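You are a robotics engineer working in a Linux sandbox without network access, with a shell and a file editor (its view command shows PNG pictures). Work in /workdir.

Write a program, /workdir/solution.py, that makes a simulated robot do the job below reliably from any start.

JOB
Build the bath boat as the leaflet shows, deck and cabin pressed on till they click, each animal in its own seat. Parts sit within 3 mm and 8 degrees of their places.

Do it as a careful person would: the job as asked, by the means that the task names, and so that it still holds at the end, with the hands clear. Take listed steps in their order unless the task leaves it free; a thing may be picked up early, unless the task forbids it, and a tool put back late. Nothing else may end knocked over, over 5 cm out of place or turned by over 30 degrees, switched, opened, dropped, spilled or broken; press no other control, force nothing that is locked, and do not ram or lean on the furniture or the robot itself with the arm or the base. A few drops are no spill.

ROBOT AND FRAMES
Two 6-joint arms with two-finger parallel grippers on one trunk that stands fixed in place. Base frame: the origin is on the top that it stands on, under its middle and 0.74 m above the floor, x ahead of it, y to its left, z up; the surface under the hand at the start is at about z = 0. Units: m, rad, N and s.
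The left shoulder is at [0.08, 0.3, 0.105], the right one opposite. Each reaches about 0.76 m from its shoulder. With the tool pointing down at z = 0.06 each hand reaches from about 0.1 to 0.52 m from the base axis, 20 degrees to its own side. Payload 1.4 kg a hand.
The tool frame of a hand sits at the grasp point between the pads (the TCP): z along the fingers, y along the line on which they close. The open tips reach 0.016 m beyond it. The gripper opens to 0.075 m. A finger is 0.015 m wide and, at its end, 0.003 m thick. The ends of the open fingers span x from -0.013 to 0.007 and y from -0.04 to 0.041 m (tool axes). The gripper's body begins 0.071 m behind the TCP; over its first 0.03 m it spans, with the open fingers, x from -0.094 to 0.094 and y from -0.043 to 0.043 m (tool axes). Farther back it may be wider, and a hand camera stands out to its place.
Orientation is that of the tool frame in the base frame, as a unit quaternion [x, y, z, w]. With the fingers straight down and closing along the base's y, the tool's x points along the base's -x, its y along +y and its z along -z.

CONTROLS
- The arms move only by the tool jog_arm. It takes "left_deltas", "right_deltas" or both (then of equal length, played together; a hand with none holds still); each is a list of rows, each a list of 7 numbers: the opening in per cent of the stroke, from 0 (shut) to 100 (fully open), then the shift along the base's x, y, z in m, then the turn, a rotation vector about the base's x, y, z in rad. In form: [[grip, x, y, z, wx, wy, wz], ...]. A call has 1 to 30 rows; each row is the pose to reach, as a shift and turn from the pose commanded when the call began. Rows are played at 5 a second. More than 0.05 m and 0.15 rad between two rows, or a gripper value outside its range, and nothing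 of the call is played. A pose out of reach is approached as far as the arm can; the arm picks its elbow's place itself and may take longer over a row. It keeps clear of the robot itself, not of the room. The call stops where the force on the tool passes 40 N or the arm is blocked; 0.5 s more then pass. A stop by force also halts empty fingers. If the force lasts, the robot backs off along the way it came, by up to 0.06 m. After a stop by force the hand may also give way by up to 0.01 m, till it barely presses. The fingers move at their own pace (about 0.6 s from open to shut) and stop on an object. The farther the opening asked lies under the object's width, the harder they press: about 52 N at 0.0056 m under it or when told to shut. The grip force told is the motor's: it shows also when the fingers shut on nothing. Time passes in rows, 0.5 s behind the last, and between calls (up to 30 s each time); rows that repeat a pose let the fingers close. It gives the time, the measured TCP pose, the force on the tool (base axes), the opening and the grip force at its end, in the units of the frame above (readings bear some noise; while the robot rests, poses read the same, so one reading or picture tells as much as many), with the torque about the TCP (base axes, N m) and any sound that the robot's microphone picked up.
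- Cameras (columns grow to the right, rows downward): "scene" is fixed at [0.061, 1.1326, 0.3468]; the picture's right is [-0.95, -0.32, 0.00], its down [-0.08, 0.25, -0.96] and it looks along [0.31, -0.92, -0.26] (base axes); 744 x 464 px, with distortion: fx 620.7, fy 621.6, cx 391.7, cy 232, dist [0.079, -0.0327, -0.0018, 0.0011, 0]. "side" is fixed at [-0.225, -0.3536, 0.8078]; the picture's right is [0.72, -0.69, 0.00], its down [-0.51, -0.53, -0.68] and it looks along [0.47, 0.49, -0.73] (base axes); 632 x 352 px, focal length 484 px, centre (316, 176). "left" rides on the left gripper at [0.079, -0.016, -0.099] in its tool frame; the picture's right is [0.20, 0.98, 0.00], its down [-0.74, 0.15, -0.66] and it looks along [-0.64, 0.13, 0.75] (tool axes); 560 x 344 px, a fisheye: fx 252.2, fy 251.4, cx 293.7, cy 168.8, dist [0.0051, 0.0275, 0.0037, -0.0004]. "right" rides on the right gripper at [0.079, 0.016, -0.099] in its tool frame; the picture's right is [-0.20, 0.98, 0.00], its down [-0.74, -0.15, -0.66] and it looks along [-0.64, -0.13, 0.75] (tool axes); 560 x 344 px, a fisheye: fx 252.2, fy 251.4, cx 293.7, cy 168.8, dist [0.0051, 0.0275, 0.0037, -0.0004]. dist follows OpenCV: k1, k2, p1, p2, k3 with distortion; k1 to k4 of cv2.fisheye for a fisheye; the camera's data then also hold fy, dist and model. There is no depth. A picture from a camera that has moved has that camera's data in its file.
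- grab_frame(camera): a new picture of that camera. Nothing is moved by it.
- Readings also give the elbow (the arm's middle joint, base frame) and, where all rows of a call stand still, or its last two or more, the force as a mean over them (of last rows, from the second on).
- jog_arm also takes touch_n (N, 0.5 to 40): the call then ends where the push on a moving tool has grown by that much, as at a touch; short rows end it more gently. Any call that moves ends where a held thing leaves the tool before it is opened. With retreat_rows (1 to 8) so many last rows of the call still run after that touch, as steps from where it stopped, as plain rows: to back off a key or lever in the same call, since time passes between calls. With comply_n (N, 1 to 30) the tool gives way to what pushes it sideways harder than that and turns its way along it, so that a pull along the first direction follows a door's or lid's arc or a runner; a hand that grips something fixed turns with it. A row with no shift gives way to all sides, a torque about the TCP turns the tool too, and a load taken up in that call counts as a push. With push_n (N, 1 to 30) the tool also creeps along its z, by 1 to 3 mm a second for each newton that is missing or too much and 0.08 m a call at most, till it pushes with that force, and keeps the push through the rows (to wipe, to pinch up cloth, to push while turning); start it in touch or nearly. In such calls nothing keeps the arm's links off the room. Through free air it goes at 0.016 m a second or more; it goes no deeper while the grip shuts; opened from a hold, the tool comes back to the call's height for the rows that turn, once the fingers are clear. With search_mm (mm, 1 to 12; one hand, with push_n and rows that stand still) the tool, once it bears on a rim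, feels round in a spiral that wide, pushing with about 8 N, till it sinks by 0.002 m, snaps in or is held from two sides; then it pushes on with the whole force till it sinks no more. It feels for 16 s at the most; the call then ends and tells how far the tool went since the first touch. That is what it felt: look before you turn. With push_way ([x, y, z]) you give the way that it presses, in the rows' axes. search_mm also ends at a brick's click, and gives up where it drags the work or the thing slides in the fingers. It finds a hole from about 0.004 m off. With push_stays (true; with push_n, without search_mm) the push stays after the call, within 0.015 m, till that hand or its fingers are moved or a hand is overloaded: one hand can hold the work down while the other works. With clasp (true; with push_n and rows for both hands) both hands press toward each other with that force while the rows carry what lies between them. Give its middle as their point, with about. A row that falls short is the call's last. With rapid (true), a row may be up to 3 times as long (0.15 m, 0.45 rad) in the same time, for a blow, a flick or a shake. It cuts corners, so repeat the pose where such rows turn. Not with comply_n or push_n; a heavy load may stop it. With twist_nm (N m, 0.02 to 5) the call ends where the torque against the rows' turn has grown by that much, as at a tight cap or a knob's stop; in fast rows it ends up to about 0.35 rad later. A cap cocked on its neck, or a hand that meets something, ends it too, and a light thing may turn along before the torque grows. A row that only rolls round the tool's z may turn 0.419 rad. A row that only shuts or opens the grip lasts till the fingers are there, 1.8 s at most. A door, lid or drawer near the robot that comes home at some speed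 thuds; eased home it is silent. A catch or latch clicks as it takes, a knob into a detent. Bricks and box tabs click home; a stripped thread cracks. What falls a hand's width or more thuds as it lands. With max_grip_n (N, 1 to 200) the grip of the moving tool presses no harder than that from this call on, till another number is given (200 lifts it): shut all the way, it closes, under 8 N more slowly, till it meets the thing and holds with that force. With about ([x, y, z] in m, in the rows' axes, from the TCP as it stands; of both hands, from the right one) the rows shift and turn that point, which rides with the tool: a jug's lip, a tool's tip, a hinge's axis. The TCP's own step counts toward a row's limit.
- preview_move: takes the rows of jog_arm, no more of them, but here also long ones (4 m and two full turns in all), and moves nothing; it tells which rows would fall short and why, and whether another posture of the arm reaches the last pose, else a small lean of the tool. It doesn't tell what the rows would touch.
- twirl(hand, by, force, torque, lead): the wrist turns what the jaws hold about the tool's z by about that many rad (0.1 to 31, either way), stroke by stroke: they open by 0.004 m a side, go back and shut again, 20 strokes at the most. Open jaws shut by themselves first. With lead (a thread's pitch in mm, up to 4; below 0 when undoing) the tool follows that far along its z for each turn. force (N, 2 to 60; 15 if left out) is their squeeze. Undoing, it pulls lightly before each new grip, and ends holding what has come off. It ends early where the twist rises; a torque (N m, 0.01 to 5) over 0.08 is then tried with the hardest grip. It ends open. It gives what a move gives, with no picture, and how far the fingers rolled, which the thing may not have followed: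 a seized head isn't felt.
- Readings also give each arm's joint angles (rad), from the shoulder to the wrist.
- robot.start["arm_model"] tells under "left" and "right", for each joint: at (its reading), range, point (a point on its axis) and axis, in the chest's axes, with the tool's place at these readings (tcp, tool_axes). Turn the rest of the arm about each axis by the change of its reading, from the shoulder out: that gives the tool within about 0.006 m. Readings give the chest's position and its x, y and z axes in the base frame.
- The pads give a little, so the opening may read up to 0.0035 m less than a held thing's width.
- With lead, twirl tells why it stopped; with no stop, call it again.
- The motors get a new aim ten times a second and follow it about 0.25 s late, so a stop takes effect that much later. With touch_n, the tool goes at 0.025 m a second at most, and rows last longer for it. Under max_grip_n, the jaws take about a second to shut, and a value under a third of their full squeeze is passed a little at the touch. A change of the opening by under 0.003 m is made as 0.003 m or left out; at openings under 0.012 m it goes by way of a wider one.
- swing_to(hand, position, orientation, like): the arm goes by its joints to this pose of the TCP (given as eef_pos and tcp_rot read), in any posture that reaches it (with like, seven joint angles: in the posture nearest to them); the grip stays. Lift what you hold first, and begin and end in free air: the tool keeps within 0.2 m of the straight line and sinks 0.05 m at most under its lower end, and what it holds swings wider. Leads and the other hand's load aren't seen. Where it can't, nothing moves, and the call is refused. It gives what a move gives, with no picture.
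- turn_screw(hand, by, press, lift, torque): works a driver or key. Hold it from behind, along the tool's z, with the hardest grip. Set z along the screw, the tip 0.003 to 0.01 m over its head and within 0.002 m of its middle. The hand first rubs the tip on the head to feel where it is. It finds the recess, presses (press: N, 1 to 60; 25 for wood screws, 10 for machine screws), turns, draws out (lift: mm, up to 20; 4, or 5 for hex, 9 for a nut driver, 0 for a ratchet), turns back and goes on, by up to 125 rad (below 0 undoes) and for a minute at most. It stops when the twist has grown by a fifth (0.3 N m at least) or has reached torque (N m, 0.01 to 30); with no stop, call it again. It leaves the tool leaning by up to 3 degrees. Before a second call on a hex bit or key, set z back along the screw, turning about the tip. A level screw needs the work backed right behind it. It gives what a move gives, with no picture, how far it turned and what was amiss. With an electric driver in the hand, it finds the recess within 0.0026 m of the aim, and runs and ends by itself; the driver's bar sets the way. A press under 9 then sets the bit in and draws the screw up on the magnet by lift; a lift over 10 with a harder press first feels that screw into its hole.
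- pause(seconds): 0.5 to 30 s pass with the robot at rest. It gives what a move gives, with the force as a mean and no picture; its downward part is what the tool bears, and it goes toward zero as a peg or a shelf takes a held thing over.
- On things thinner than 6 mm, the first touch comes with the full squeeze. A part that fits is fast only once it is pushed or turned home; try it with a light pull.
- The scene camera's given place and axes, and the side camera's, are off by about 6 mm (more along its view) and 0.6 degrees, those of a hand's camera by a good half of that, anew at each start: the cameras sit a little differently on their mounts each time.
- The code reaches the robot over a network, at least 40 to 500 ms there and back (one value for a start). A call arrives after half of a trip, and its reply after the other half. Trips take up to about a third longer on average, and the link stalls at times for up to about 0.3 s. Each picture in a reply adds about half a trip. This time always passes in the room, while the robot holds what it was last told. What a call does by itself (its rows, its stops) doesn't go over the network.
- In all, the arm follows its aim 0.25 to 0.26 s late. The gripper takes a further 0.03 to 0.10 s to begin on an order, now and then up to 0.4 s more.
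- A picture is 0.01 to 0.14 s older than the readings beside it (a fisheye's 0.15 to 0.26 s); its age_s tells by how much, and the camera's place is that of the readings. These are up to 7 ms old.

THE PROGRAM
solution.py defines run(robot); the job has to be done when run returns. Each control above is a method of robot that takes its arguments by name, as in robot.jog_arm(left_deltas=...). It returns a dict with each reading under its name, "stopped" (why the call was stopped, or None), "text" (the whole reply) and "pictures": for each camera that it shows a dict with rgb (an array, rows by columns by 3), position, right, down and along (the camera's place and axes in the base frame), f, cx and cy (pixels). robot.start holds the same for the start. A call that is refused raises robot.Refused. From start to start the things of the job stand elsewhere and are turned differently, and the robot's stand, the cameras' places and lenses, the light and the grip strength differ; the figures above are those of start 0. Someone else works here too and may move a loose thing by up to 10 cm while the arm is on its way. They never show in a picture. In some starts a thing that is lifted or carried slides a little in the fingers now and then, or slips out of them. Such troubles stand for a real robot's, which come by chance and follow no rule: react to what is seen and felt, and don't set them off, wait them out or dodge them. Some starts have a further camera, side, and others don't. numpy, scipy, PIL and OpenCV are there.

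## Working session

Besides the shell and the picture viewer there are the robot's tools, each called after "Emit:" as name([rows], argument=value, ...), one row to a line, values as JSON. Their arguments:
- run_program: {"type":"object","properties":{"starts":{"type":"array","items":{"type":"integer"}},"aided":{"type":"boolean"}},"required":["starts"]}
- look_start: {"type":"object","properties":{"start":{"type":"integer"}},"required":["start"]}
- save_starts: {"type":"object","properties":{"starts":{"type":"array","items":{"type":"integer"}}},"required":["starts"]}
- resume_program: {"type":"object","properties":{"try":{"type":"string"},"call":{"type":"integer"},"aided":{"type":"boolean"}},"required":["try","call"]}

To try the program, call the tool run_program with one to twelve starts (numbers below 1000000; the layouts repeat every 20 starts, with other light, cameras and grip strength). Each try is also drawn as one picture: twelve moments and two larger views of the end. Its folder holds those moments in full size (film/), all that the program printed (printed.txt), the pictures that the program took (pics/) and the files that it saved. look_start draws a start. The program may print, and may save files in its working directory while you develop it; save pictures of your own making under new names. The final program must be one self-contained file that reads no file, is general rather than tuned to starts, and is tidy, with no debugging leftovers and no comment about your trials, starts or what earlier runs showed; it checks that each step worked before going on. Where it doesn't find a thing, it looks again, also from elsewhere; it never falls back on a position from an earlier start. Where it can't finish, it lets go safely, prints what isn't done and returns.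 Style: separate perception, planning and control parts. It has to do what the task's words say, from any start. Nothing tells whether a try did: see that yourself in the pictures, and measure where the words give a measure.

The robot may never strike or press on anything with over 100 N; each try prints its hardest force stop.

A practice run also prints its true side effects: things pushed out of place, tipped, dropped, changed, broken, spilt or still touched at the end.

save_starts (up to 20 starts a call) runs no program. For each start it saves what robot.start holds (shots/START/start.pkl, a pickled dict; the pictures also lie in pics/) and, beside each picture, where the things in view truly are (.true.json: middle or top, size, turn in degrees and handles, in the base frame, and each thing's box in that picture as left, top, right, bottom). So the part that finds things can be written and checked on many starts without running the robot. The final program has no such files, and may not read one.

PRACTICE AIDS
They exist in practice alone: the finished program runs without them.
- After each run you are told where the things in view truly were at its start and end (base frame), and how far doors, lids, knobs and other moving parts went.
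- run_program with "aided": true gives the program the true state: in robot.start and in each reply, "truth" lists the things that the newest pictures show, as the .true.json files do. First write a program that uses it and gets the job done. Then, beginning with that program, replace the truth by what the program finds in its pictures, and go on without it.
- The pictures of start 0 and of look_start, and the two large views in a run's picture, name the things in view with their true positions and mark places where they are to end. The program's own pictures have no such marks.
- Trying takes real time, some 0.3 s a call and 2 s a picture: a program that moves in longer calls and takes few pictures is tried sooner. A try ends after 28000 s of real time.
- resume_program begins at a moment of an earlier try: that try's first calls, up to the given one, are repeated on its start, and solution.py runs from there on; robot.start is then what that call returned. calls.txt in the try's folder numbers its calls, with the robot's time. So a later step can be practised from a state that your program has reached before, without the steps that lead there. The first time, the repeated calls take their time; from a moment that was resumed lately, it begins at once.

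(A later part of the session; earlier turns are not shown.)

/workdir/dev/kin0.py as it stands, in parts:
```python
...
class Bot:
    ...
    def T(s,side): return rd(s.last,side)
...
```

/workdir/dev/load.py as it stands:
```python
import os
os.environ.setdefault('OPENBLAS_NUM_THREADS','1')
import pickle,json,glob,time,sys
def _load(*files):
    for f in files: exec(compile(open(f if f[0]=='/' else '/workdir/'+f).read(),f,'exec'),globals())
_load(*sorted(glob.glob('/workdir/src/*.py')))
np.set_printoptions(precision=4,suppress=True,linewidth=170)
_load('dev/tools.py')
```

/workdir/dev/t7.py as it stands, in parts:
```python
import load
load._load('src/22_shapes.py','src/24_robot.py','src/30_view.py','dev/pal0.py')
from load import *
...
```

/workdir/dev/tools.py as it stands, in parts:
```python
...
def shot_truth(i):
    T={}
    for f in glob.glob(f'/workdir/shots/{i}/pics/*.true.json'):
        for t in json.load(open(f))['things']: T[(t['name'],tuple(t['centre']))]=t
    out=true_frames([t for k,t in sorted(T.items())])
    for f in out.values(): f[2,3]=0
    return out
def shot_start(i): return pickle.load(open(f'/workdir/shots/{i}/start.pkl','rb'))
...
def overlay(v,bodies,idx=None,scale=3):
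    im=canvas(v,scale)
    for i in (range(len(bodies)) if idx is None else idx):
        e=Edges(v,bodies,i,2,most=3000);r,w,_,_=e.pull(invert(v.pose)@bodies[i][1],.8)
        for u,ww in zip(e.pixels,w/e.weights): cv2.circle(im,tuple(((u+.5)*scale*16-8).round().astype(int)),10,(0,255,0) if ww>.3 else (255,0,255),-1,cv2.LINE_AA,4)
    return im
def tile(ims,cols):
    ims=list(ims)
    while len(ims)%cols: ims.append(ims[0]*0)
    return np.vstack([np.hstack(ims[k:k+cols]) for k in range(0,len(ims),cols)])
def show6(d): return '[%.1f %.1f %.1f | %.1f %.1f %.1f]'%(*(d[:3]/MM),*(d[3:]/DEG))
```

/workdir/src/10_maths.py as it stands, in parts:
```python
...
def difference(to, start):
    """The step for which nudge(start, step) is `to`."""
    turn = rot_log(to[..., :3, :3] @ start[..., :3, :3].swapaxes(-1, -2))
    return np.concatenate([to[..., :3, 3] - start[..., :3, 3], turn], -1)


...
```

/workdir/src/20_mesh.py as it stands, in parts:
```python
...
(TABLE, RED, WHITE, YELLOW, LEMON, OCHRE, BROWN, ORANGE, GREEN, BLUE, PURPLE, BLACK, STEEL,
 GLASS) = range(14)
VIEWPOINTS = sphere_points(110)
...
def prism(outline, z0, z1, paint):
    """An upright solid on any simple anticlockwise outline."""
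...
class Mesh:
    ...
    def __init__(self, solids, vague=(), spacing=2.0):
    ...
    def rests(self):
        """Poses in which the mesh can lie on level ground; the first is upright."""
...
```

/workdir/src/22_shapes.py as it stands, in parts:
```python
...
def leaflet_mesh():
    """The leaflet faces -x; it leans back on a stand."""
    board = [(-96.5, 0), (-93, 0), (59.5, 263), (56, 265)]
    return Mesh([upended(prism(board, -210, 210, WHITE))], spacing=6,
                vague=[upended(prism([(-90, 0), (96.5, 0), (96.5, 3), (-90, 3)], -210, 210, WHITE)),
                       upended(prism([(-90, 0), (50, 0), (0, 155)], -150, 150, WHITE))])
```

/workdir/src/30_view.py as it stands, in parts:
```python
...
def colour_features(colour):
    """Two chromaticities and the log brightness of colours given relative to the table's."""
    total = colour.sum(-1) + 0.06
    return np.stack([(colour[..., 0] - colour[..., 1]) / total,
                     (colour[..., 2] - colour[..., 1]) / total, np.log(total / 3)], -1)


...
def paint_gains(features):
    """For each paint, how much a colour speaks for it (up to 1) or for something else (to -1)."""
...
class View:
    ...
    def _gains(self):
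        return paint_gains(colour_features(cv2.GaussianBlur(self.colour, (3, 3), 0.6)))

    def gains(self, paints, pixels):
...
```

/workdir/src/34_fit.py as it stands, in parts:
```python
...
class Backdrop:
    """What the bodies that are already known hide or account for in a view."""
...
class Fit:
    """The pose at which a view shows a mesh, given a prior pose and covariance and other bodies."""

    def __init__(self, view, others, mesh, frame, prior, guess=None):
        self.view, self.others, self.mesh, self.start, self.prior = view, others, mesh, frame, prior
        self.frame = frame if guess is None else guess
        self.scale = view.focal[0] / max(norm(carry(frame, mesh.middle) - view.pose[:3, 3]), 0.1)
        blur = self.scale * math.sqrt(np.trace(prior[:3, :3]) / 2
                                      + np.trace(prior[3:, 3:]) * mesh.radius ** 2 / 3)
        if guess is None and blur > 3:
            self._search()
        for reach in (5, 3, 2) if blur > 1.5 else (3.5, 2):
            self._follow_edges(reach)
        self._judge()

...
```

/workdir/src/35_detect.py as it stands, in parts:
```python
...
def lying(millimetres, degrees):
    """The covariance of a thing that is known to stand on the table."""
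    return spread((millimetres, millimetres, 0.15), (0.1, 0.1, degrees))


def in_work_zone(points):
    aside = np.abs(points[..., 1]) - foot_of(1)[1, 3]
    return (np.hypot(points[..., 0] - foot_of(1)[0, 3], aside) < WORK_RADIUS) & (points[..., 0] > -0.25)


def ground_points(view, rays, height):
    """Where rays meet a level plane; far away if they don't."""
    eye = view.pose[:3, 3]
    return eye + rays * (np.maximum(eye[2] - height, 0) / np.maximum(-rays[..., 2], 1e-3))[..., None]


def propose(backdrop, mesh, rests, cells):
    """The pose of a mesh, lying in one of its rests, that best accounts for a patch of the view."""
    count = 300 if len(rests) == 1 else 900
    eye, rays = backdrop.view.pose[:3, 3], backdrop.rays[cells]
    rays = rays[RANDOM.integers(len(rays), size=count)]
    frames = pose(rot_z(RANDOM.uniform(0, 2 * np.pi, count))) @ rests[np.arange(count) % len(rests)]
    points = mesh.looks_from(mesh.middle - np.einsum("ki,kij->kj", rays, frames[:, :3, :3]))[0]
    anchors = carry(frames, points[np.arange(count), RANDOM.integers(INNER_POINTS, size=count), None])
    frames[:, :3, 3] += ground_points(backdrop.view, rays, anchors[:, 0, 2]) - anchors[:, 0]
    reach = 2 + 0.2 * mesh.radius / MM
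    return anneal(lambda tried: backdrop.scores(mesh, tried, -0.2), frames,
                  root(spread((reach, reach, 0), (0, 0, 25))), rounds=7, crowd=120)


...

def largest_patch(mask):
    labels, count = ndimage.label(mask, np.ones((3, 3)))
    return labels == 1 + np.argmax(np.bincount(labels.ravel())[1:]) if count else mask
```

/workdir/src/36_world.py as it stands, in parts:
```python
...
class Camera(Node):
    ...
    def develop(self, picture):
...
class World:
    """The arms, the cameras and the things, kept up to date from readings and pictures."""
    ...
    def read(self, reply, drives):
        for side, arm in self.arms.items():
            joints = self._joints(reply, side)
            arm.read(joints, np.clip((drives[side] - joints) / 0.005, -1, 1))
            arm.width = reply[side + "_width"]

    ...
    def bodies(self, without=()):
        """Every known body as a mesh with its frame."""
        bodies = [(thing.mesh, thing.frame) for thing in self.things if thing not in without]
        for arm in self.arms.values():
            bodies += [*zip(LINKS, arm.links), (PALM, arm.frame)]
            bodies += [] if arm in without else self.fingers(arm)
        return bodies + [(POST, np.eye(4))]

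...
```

```bash
cd /workdir/dev; sleep 5; cat > t12.py <<'EOF'
from load import *
R=pickle.load(open('det0.pkl','rb'))+pickle.load(open('det10.pkl','rb'))
R=[r for r in R if r[0]!=10]
from collections import defaultdict
G=defaultdict(list)
for r in R: G[(r[2].split()[-1],r[3]>(70 if r[1]=='scene' else 45))].append(r)
for k in sorted(G):
    A=np.array([r[5:] for r in G[k]]);print(k,len(A),' '.join('%s[%s]'%(n,' '.join('%.2f'%x if n!='size' else '%d'%x for x in np.percentile(A[:,j],(5,25,50,75,100)))) for j,n in enumerate(('sup','fill','shown','size','px/mm','tab')) if n not in('px/mm',)))
for r in R:
    if r[3]>(70 if r[1]=='scene' else 45) and r[5]>.38: print(r[:3],np.round(r[3:],2))
EOF
python3 t12.py
```

```text
('ballast', np.False_) 32 sup[0.35 0.40 0.52 0.58 0.69] fill[0.27 0.49 0.65 0.77 0.93] shown[0.56 1.00 1.00 1.00 1.00] size[102 169 239 524 1260] tab[0.88 1.00 1.00 1.00 1.00]
('ballast', np.True_) 121 sup[0.26 0.29 0.34 0.40 0.61] fill[0.18 0.47 0.72 0.89 0.99] shown[0.60 0.93 1.00 1.00 1.00] size[64 120 242 486 1330] tab[0.38 0.67 0.80 0.92 1.00]
('cabin', np.False_) 50 sup[0.38 0.48 0.55 0.60 0.78] fill[0.64 0.71 0.81 0.85 0.96] shown[0.30 0.70 1.00 1.00 1.00] size[204 361 582 1806 4040] tab[0.72 0.84 0.94 1.00 1.00]
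('cabin', np.True_) 1 sup[0.65 0.65 0.65 0.65 0.65] fill[0.60 0.60 0.60 0.60 0.60] shown[0.45 0.45 0.45 0.45 0.45] size[98 98 98 98 98] tab[1.00 1.00 1.00 1.00 1.00]
('deck', np.False_) 59 sup[0.30 0.47 0.51 0.55 0.66] fill[0.72 0.93 0.99 1.00 1.00] shown[0.35 0.80 0.93 1.00 1.00] size[625 1309 1963 3003 13314] tab[0.85 0.94 1.00 1.00 1.00]
('deck', np.True_) 3 sup[0.33 0.37 0.42 0.43 0.43] fill[0.64 0.77 0.93 0.95 0.97] shown[0.39 0.53 0.71 0.79 0.86] size[561 573 589 744 899] tab[0.88 0.93 1.00 1.00 1.00]
('fox', np.False_) 40 sup[0.45 0.52 0.56 0.61 0.74] fill[0.38 0.54 0.70 0.78 0.91] shown[0.72 0.99 1.00 1.00 1.00] size[81 127 203 460 935] tab[0.71 0.82 0.91 0.95 1.00]
('fox', np.True_) 1 sup[0.59 0.59 0.59 0.59 0.59] fill[0.66 0.66 0.66 0.66 0.66] shown[1.00 1.00 1.00 1.00 1.00] size[137 137 137 137 137] tab[1.00 1.00 1.00 1.00 1.00]
('funnel', np.False_) 81 sup[0.51 0.59 0.64 0.68 0.82] fill[0.41 0.56 0.68 0.78 0.89] shown[0.57 1.00 1.00 1.00 1.00] size[62 90 161 328 717] tab[0.79 0.94 1.00 1.00 1.00]
('funnel', np.True_) 2 sup[0.39 0.43 0.47 0.51 0.55] fill[0.29 0.39 0.53 0.66 0.79] shown[0.53 0.63 0.76 0.88 1.00] size[98 163 244 326 408] tab[0.72 0.78 0.85 0.93 1.00]
('giraffe', np.False_) 43 sup[0.39 0.47 0.50 0.54 0.81] fill[0.66 0.71 0.78 0.83 0.88] shown[0.54 1.00 1.00 1.00 1.00] size[112 194 248 659 1642] tab[0.64 0.82 0.92 0.98 1.00]
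('hood', np.False_) 43 sup[0.57 0.63 0.67 0.69 0.77] fill[0.70 0.81 0.88 0.91 0.97] shown[0.45 0.80 1.00 1.00 1.00] size[179 515 733 1641 4372] tab[0.75 0.88 0.94 1.00 1.00]
('hood', np.True_) 1 sup[0.58 0.58 0.58 0.58 0.58] fill[0.54 0.54 0.54 0.54 0.54] shown[0.89 0.89 0.89 0.89 0.89] size[289 289 289 289 289] tab[0.95 0.95 0.95 0.95 0.95]
('hull', np.False_) 61 sup[0.32 0.40 0.44 0.46 0.55] fill[0.70 0.86 0.89 0.92 0.96] shown[0.33 0.70 0.91 1.00 1.00] size[1189 1862 2626 5719 22025] tab[0.67 0.84 0.94 1.00 1.00]
('hull', np.True_) 1 sup[0.27 0.27 0.27 0.27 0.27] fill[0.81 0.81 0.81 0.81 0.81] shown[0.15 0.15 0.15 0.15 0.15] size[1572 1572 1572 1572 1572] tab[1.00 1.00 1.00 1.00 1.00]
('lifebuoy', np.False_) 35 sup[0.33 0.43 0.50 0.58 0.73] fill[0.20 0.30 0.38 0.63 0.87] shown[0.84 1.00 1.00 1.00 1.00] size[67 88 165 297 902] tab[0.88 0.96 1.00 1.00 1.00]
('lion', np.False_) 50 sup[0.47 0.56 0.61 0.64 0.81] fill[0.41 0.55 0.64 0.76 0.88] shown[0.47 1.00 1.00 1.00 1.00] size[83 154 233 564 1444] tab[0.75 0.88 0.97 1.00 1.00]
('lion', np.True_) 1 sup[0.46 0.46 0.46 0.46 0.46] fill[0.46 0.46 0.46 0.46 0.46] shown[0.83 0.83 0.83 0.83 0.83] size[124 124 124 124 124] tab[0.95 0.95 0.95 0.95 0.95]
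('mast', np.False_) 42 sup[0.42 0.54 0.60 0.66 0.79] fill[0.51 0.71 0.81 0.86 0.93] shown[0.69 1.00 1.00 1.00 1.00] size[70 105 220 356 823] tab[0.69 0.85 0.95 1.00 1.00]
('mast', np.True_) 1 sup[0.27 0.27 0.27 0.27 0.27] fill[0.66 0.66 0.66 0.66 0.66] shown[0.75 0.75 0.75 0.75 0.75] size[44 44 44 44 44] tab[0.29 0.29 0.29 0.29 0.29]
('roof', np.False_) 32 sup[0.43 0.53 0.57 0.66 0.79] fill[0.67 0.95 0.98 1.00 1.00] shown[0.71 0.97 1.00 1.00 1.00] size[198 342 586 957 3656] tab[0.85 1.00 1.00 1.00 1.00]
('roof', np.True_) 17 sup[0.25 0.28 0.30 0.33 0.56] fill[0.62 0.78 0.93 0.98 1.00] shown[0.46 0.62 0.76 0.92 1.00] size[258 399 960 1429 1947] tab[0.60 0.64 0.81 0.89 1.00]
('wheel', np.False_) 47 sup[0.44 0.48 0.51 0.54 0.66] fill[0.49 0.75 0.86 0.92 0.97] shown[0.32 0.96 1.00 1.00 1.00] size[126 286 511 996 3531] tab[0.67 0.76 0.84 0.91 1.00]
('wheel', np.True_) 1 sup[0.59 0.59 0.59 0.59 0.59] fill[0.94 0.94 0.94 0.94 0.94] shown[0.77 0.77 0.77 0.77 0.77] size[260 260 260 260 260] tab[0.90 0.90 0.90 0.90 0.90]
(0, 'left', 'ballast') [238.97  50.81   0.43   0.29   0.5  587.58   1.07   0.75]
(2, 'left', 'ballast') [386.08  72.35   0.42   0.24   0.84 632.31   0.88   1.  ]
(2, 'side', 'ballast') [739.5   58.45   0.43   0.23   1.    89.95   0.3    0.91]
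(2, 'side', 'ballast') [498.39  12.6    0.43   0.47   1.    81.99   0.32   0.78]
(3, 'right', 'roof') [273.81  61.99   0.56   0.94   0.5  182.6    0.43   0.92]
(3, 'left', 'ballast') [ 270.09   83.26    0.39    0.91    0.7  1010.07    1.24    0.88]
(4, 'scene', 'ballast') [188.18  33.83   0.45   0.95   0.99 266.04   0.55   0.85]
(4, 'left', 'ballast') [184.52  84.54   0.4    0.47   0.71 792.7    1.03   0.79]
(5, 'scene', 'deck') [ 80.72   2.92   0.43   0.97   0.71 558.64   0.37   1.  ]
(5, 'side', 'ballast') [55.99 82.61  0.47  0.19  1.   89.81  0.3   0.88]
(6, 'scene', 'ballast') [212.86  61.01   0.47   0.18   1.    75.73   0.39   1.  ]
(6, 'right', 'ballast') [111.94  13.35   0.4    0.55   0.3  242.96   0.92   0.92]
(6, 'left', 'ballast') [512.89  34.92   0.59   0.3    0.65 306.41   0.75   1.  ]
(6, 'side', 'ballast') [367.96  87.29   0.44   0.17   1.   164.5    0.4    0.92]
(6, 'side', 'ballast') [550.85  25.71   0.4    0.44   1.   111.84   0.38   0.81]
(7, 'scene', 'ballast') [592.59   6.72   0.55   0.99   0.3  161.33   0.77   1.  ]
(7, 'side', 'ballast') [ 79.03  84.96   0.41   0.65   1.   103.3    0.36   0.81]
(8, 'left', 'ballast') [314.12  14.87   0.4    0.32   1.   979.28   0.97   0.81]
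(9, 'right', 'roof') [376.18  65.82   0.45   0.93   0.28 320.36   0.65   1.  ]
(9, 'right', 'ballast') [542.69  84.72   0.6    0.66   0.95 207.05   0.47   1.  ]
(9, 'left', 'ballast') [522.2   70.04   0.41   0.98   0.78  76.23   0.38   0.8 ]
(11, 'scene', 'ballast') [656.99  59.77   0.4    0.92   0.89 147.39   0.47   0.83]
(11, 'left', 'ballast') [458.38  86.45   0.43   0.8    0.79 319.53   0.69   1.  ]
(12, 'scene', 'ballast') [631.4   79.85   0.39   0.68   1.   787.26   0.85   1.  ]
(12, 'side', 'ballast') [497.19  61.85   0.42   0.72   1.    83.82   0.3    0.75]
(12, 'side', 'ballast') [479.93  62.63   0.44   0.79   1.    86.56   0.3    0.9 ]
(13, 'left', 'ballast') [297.47  15.71   0.61   0.7    0.65 256.22   0.62   0.86]
(13, 'side', 'ballast') [529.39  54.27   0.46   0.93   1.   170.6    0.43   0.75]
(13, 'side', 'ballast') [280.46  53.95   0.43   0.26   0.99 143.91   0.42   0.67]
(14, 'left', 'ballast') [116.46  67.81   0.47   0.54   0.76 930.86   1.17   0.95]
(14, 'side', 'ballast') [90.46  6.92  0.44  0.36  0.8  64.96  0.29  0.88]
(15, 'scene', 'wheel') [ 75.79   1.06   0.59   0.94   0.77 260.12   0.39   0.9 ]
(15, 'scene', 'hood') [ 91.92   2.21   0.58   0.54   0.89 289.23   0.33   0.95]
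(15, 'scene', 'fox') [ 82.55  42.53   0.59   0.66   1.   138.     0.36   1.  ]
(15, 'scene', 'lion') [ 98.85   3.46   0.46   0.46   0.83 124.17   0.33   0.95]
(15, 'scene', 'cabin') [118.52  86.35   0.65   0.6    0.45  98.23   0.3    1.  ]
(15, 'scene', 'fore funnel') [70.62  0.    0.55  0.79  1.   81.83  0.36  0.71]
(16, 'scene', 'ballast') [439.2   18.52   0.47   0.74   0.64 260.35   0.74   0.87]
(16, 'side', 'ballast') [211.46  18.51   0.4    0.38   1.    53.69   0.23   0.69]
(16, 'side', 'ballast') [219.83  28.3    0.53   0.41   1.    50.51   0.23   0.96]
(17, 'scene', 'ballast') [712.98  44.34   0.4    0.9    1.   198.56   0.48   0.8 ]
(17, 'right', 'ballast') [294.46  16.07   0.41   0.8    0.67 486.06   0.88   1.  ]
(17, 'left', 'fore funnel') [459.14   0.     0.39   0.26   0.51 408.01   0.94   1.  ]
(17, 'side', 'ballast') [304.48  59.46   0.52   0.5    1.   103.98   0.36   0.81]
(18, 'scene', 'ballast') [582.02   9.87   0.5    0.45   1.    60.76   0.35   0.74]
(18, 'right', 'ballast') [490.35  49.04   0.38   0.87   1.   540.52   0.8    0.43]
(18, 'right', 'ballast') [542.22  49.22   0.4    0.79   0.9  360.98   0.66   0.52]
(18, 'left', 'ballast') [664.33  15.1    0.43   0.87   0.99 310.57   0.61   0.96]
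(18, 'side', 'deck') [ 62.7  175.83   0.42   0.61   0.86 589.33   0.23   1.  ]
(18, 'side', 'ballast') [682.38  17.37   0.48   0.86   1.    34.95   0.22   0.72]
(19, 'side', 'ballast') [679.4   29.71   0.46   0.61   0.81  86.64   0.32   0.73]
(19, 'side', 'ballast') [686.69  88.23   0.46   0.16   1.    89.74   0.31   0.75]
```

```bash
cd /workdir && python3 - <<'EOF'
s=open('src/20_mesh.py').read()
s=s.replace(" GLASS) = range(14)"," GLASS, PRINT) = range(15)")
open('src/20_mesh.py','w').write(s)
s=open('src/22_shapes.py').read()
s=s.replace("prism(board, -210, 210, WHITE))], spacing=6","prism(board, -210, 210, PRINT))], spacing=6")
open('src/22_shapes.py','w').write(s)
s=open('src/28_palette.py').read()
s=s.replace("# glass\n","# glass\n    (0.052, -0.045, 0.05, 0.016, 0.014, 0.30, -0.35, 0.00, 0.10),  # printed paper\n")
open('src/28_palette.py','w').write(s)
s=open('src/30_view.py').read()
s=s.replace('''        return paint_gains(colour_features(cv2.GaussianBlur(self.colour, (3, 3), 0.6)))
''','''        features = colour_features(cv2.GaussianBlur(self.colour, (3, 3), 0.6))
        gains = paint_gains(features)
        detail = np.abs(features - cv2.GaussianBlur(features, (0, 0), 3)) @ np.float32([3, 3, 1]) > 0.17
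        busy = cv2.GaussianBlur(detail.astype(np.float32), (0, 0), 8)
        gains[PRINT] = np.minimum(np.clip(12 * busy - 1, -1, 1), -gains[TABLE])
        return gains
''')
open('src/30_view.py','w').write(s)
s=open('src/35_detect.py').read()
s=s.replace('''def propose(backdrop, mesh, rests, cells):''','''def propose(backdrop, mesh, rests, cells, count=300):''').replace("    count = 300 if len(rests) == 1 else 900\n","    count *= min(len(rests), 3)\n")
s=s.replace('''def largest_patch(mask):''','''def find_leaflet(view, bodies, camera_doubt):
    backdrop, mesh = Backdrop(view, bodies), LEAFLET.mesh
    cells = (view.gains(PRINT, backdrop.pixels) > 0.5) & ~backdrop.taken
    cells &= np.any([in_work_zone(ground_points(view, backdrop.rays, z)) for z in (0.02, 0.1, 0.2)], 0)
    if not cells.any():
        return None
    fits = []
    for _ in range(4):
        frame, _ = propose(backdrop, mesh, mesh.rests[:1], cells, 2000)
        fits.append(Fit(view, bodies, mesh, frame, camera_doubt(frame[:3, 3]) + lying(15, 4), frame, (10, 6, 3, 2)))
    return max(fits, key=lambda fit: fit.merit)


def largest_patch(mask):''')
open('src/35_detect.py','w').write(s)
s=open('src/34_fit.py').read()
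s=s.replace("def __init__(self, view, others, mesh, frame, prior, guess=None):","def __init__(self, view, others, mesh, frame, prior, guess=None, reaches=None):")
s=s.replace("for reach in (5, 3, 2) if blur > 1.5 else (3.5, 2):","for reach in reaches or ((5, 3, 2) if blur > 1.5 else (3.5, 2)):")
open('src/34_fit.py','w').write(s)
EOF
cat > dev/t13.py <<'EOF'
from load import *
ims=[]
for i in range(20):
    s=shot_start(i);w=World(s);T=shot_truth(i);t0=time.time()
    for c in ('scene','side'):
        cam=w.cameras[c];v=cam.develop(s['pictures'][c])
        f=find_leaflet(v,w.bodies(),cam.doubt_at)
        print(i,c,show6(difference(f.frame,T.get('leaflet',f.frame))),'sup %.2f fill %.2f shown %.2f size %d %.1fs'%(f.support,f.fill,f.shown,f.size,time.time()-t0),end=' | ' if c=='scene' else '\n')
        if c=='scene':
            im=overlay(v,w.bodies()+[(f.mesh,f.frame)],[-1+len(w.bodies())+1],1);im[...,2]=np.where(v._gains[PRINT]>0,255,im[...,2]);ims.append(cv2.resize(im,(480,300),interpolation=cv2.INTER_AREA))
cv2.imwrite('v/a.png',tile(ims,4))
EOF
cd dev; python3 t13.py
```

```text
0 scene [15.9 1.7 9.2 | -0.4 -0.7 -0.2] sup 0.30 fill 0.70 shown 1.00 size 39811 0.6s | 0 side [2.9 5.1 -6.2 | -0.0 -1.1 2.4] sup 0.44 fill 0.77 shown 0.64 size 10738 1.1s
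1 scene [-13.9 12.9 -0.3 | 0.4 -0.4 1.5] sup 0.36 fill 0.68 shown 1.00 size 30819 0.5s | 1 side [12.1 -12.5 -14.8 | -0.7 0.5 -0.6] sup 0.46 fill 0.77 shown 0.98 size 20815 0.9s
2 scene [8.7 -2.4 8.5 | 1.4 0.8 -0.1] sup 0.49 fill 0.86 shown 0.82 size 16869 0.4s | 2 side [90.5 -322.9 -3.1 | -0.3 1.0 -110.1] sup 0.05 fill 0.81 shown 0.81 size 7202 0.7s
3 scene [21.0 2.8 7.7 | -1.7 -1.7 3.8] sup 0.18 fill 0.75 shown 0.98 size 25894 0.4s | 3 side [9.0 6.2 -8.9 | 0.7 -0.2 0.7] sup 0.51 fill 0.88 shown 0.99 size 12238 0.8s
4 scene [9.2 -9.1 3.6 | 0.8 -0.7 1.2] sup 0.31 fill 0.73 shown 1.00 size 33486 0.5s | 4 side [8.3 -4.7 -6.9 | -0.3 -0.8 0.2] sup 0.46 fill 0.88 shown 1.00 size 8244 0.8s
5 scene [30.6 11.6 10.4 | 0.4 -0.7 1.2] sup 0.45 fill 0.87 shown 0.76 size 14062 0.4s | 5 side [-13.0 -26.5 -12.5 | 0.9 2.5 -0.9] sup 0.51 fill 0.85 shown 0.92 size 12397 0.8s
6 scene [24.7 -2.6 -4.7 | 1.0 -0.2 0.5] sup 0.45 fill 0.87 shown 0.78 size 10429 0.4s | 6 side [19.2 0.2 -16.7 | -0.2 0.2 -0.4] sup 0.56 fill 0.79 shown 0.94 size 21822 0.8s
7 scene [38.0 11.6 0.6 | -1.0 0.7 -2.4] sup 0.48 fill 0.89 shown 0.94 size 17994 0.4s | 7 side [-3.4 -16.0 -14.5 | 0.2 -0.4 0.6] sup 0.60 fill 0.87 shown 1.00 size 14064 0.8s
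8 scene [1.0 -35.9 -0.2 | -0.2 1.0 -0.6] sup 0.43 fill 0.86 shown 0.91 size 15957 0.4s | 8 side [15.2 -3.3 -4.5 | -0.3 -1.0 0.8] sup 0.37 fill 0.63 shown 1.00 size 12210 0.8s
9 scene [-17.0 -3.7 -3.1 | 2.0 -0.4 0.1] sup 0.51 fill 0.83 shown 0.96 size 16281 0.4s | 9 side [-17.2 -10.8 -21.1 | 2.6 1.6 -1.4] sup 0.50 fill 0.84 shown 0.86 size 11918 0.7s
10 scene [0.0 0.0 0.0 | 0.0 0.0 0.0] sup 0.52 fill 0.80 shown 0.67 size 18615 0.4s | 10 side [0.0 0.0 0.0 | 0.0 0.0 0.0] sup 0.44 fill 0.82 shown 0.85 size 9145 0.8s
11 scene [3.8 9.3 0.0 | 1.0 1.3 0.5] sup 0.40 fill 0.76 shown 0.99 size 26277 0.4s | 11 side [-17.0 -16.4 -17.7 | -0.2 -0.6 0.5] sup 0.57 fill 0.88 shown 1.00 size 5304 0.8s
12 scene [-27.4 -29.2 -8.0 | 1.8 1.4 0.7] sup 0.30 fill 0.76 shown 1.00 size 21505 0.4s | 12 side [29.9 -2.1 -15.1 | -0.1 0.8 -0.2] sup 0.58 fill 0.88 shown 0.90 size 10748 0.7s
13 scene [15.3 -15.9 -12.0 | 0.4 2.2 -0.0] sup 0.46 fill 0.90 shown 0.95 size 18003 0.4s | 13 side [9.0 19.0 -15.9 | -0.2 0.1 -0.6] sup 0.56 fill 0.84 shown 1.00 size 16190 0.7s
14 scene [11.2 16.9 -15.4 | 0.7 3.3 -0.4] sup 0.41 fill 0.77 shown 0.91 size 24126 0.4s | 14 side [-5.1 16.2 30.7 | 1.1 -3.6 0.5] sup 0.53 fill 0.83 shown 0.83 size 9354 0.8s
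15 scene [-1059.7 419.9 2.7 | -0.9 -0.0 177.3] sup 0.05 fill 0.76 shown 0.92 size 15767 0.4s | 15 side [-884.1 -60.9 -11.0 | 5.9 -0.3 156.7] sup 0.08 fill 0.56 shown 0.60 size 11597 0.7s
16 scene [15.0 12.1 0.9 | 0.6 -0.7 0.7] sup 0.43 fill 0.78 shown 1.00 size 29398 0.4s | 16 side [0.2 15.4 1.5 | -1.1 -1.4 -0.7] sup 0.42 fill 0.89 shown 0.97 size 5695 0.8s
17 scene [17.1 9.7 -0.8 | 0.2 0.1 0.3] sup 0.40 fill 0.81 shown 0.99 size 28502 0.4s | 17 side [21.2 11.6 -14.8 | 1.6 -0.3 1.6] sup 0.55 fill 0.84 shown 0.99 size 14645 0.8s
18 scene [27.5 6.3 -24.1 | -0.5 0.6 -0.5] sup 0.47 fill 0.91 shown 0.75 size 13174 0.4s | 18 side [12.6 12.4 -8.1 | 0.8 0.4 0.8] sup 0.45 fill 0.82 shown 0.89 size 6384 0.8s
19 scene [-905.9 157.3 3.1 | -3.1 -0.6 164.1] sup 0.27 fill 0.79 shown 0.86 size 21561 0.4s | 19 side [-3.0 -18.4 14.4 | 0.8 -0.4 0.4] sup 0.51 fill 0.82 shown 1.00 size 15242 0.8s
```

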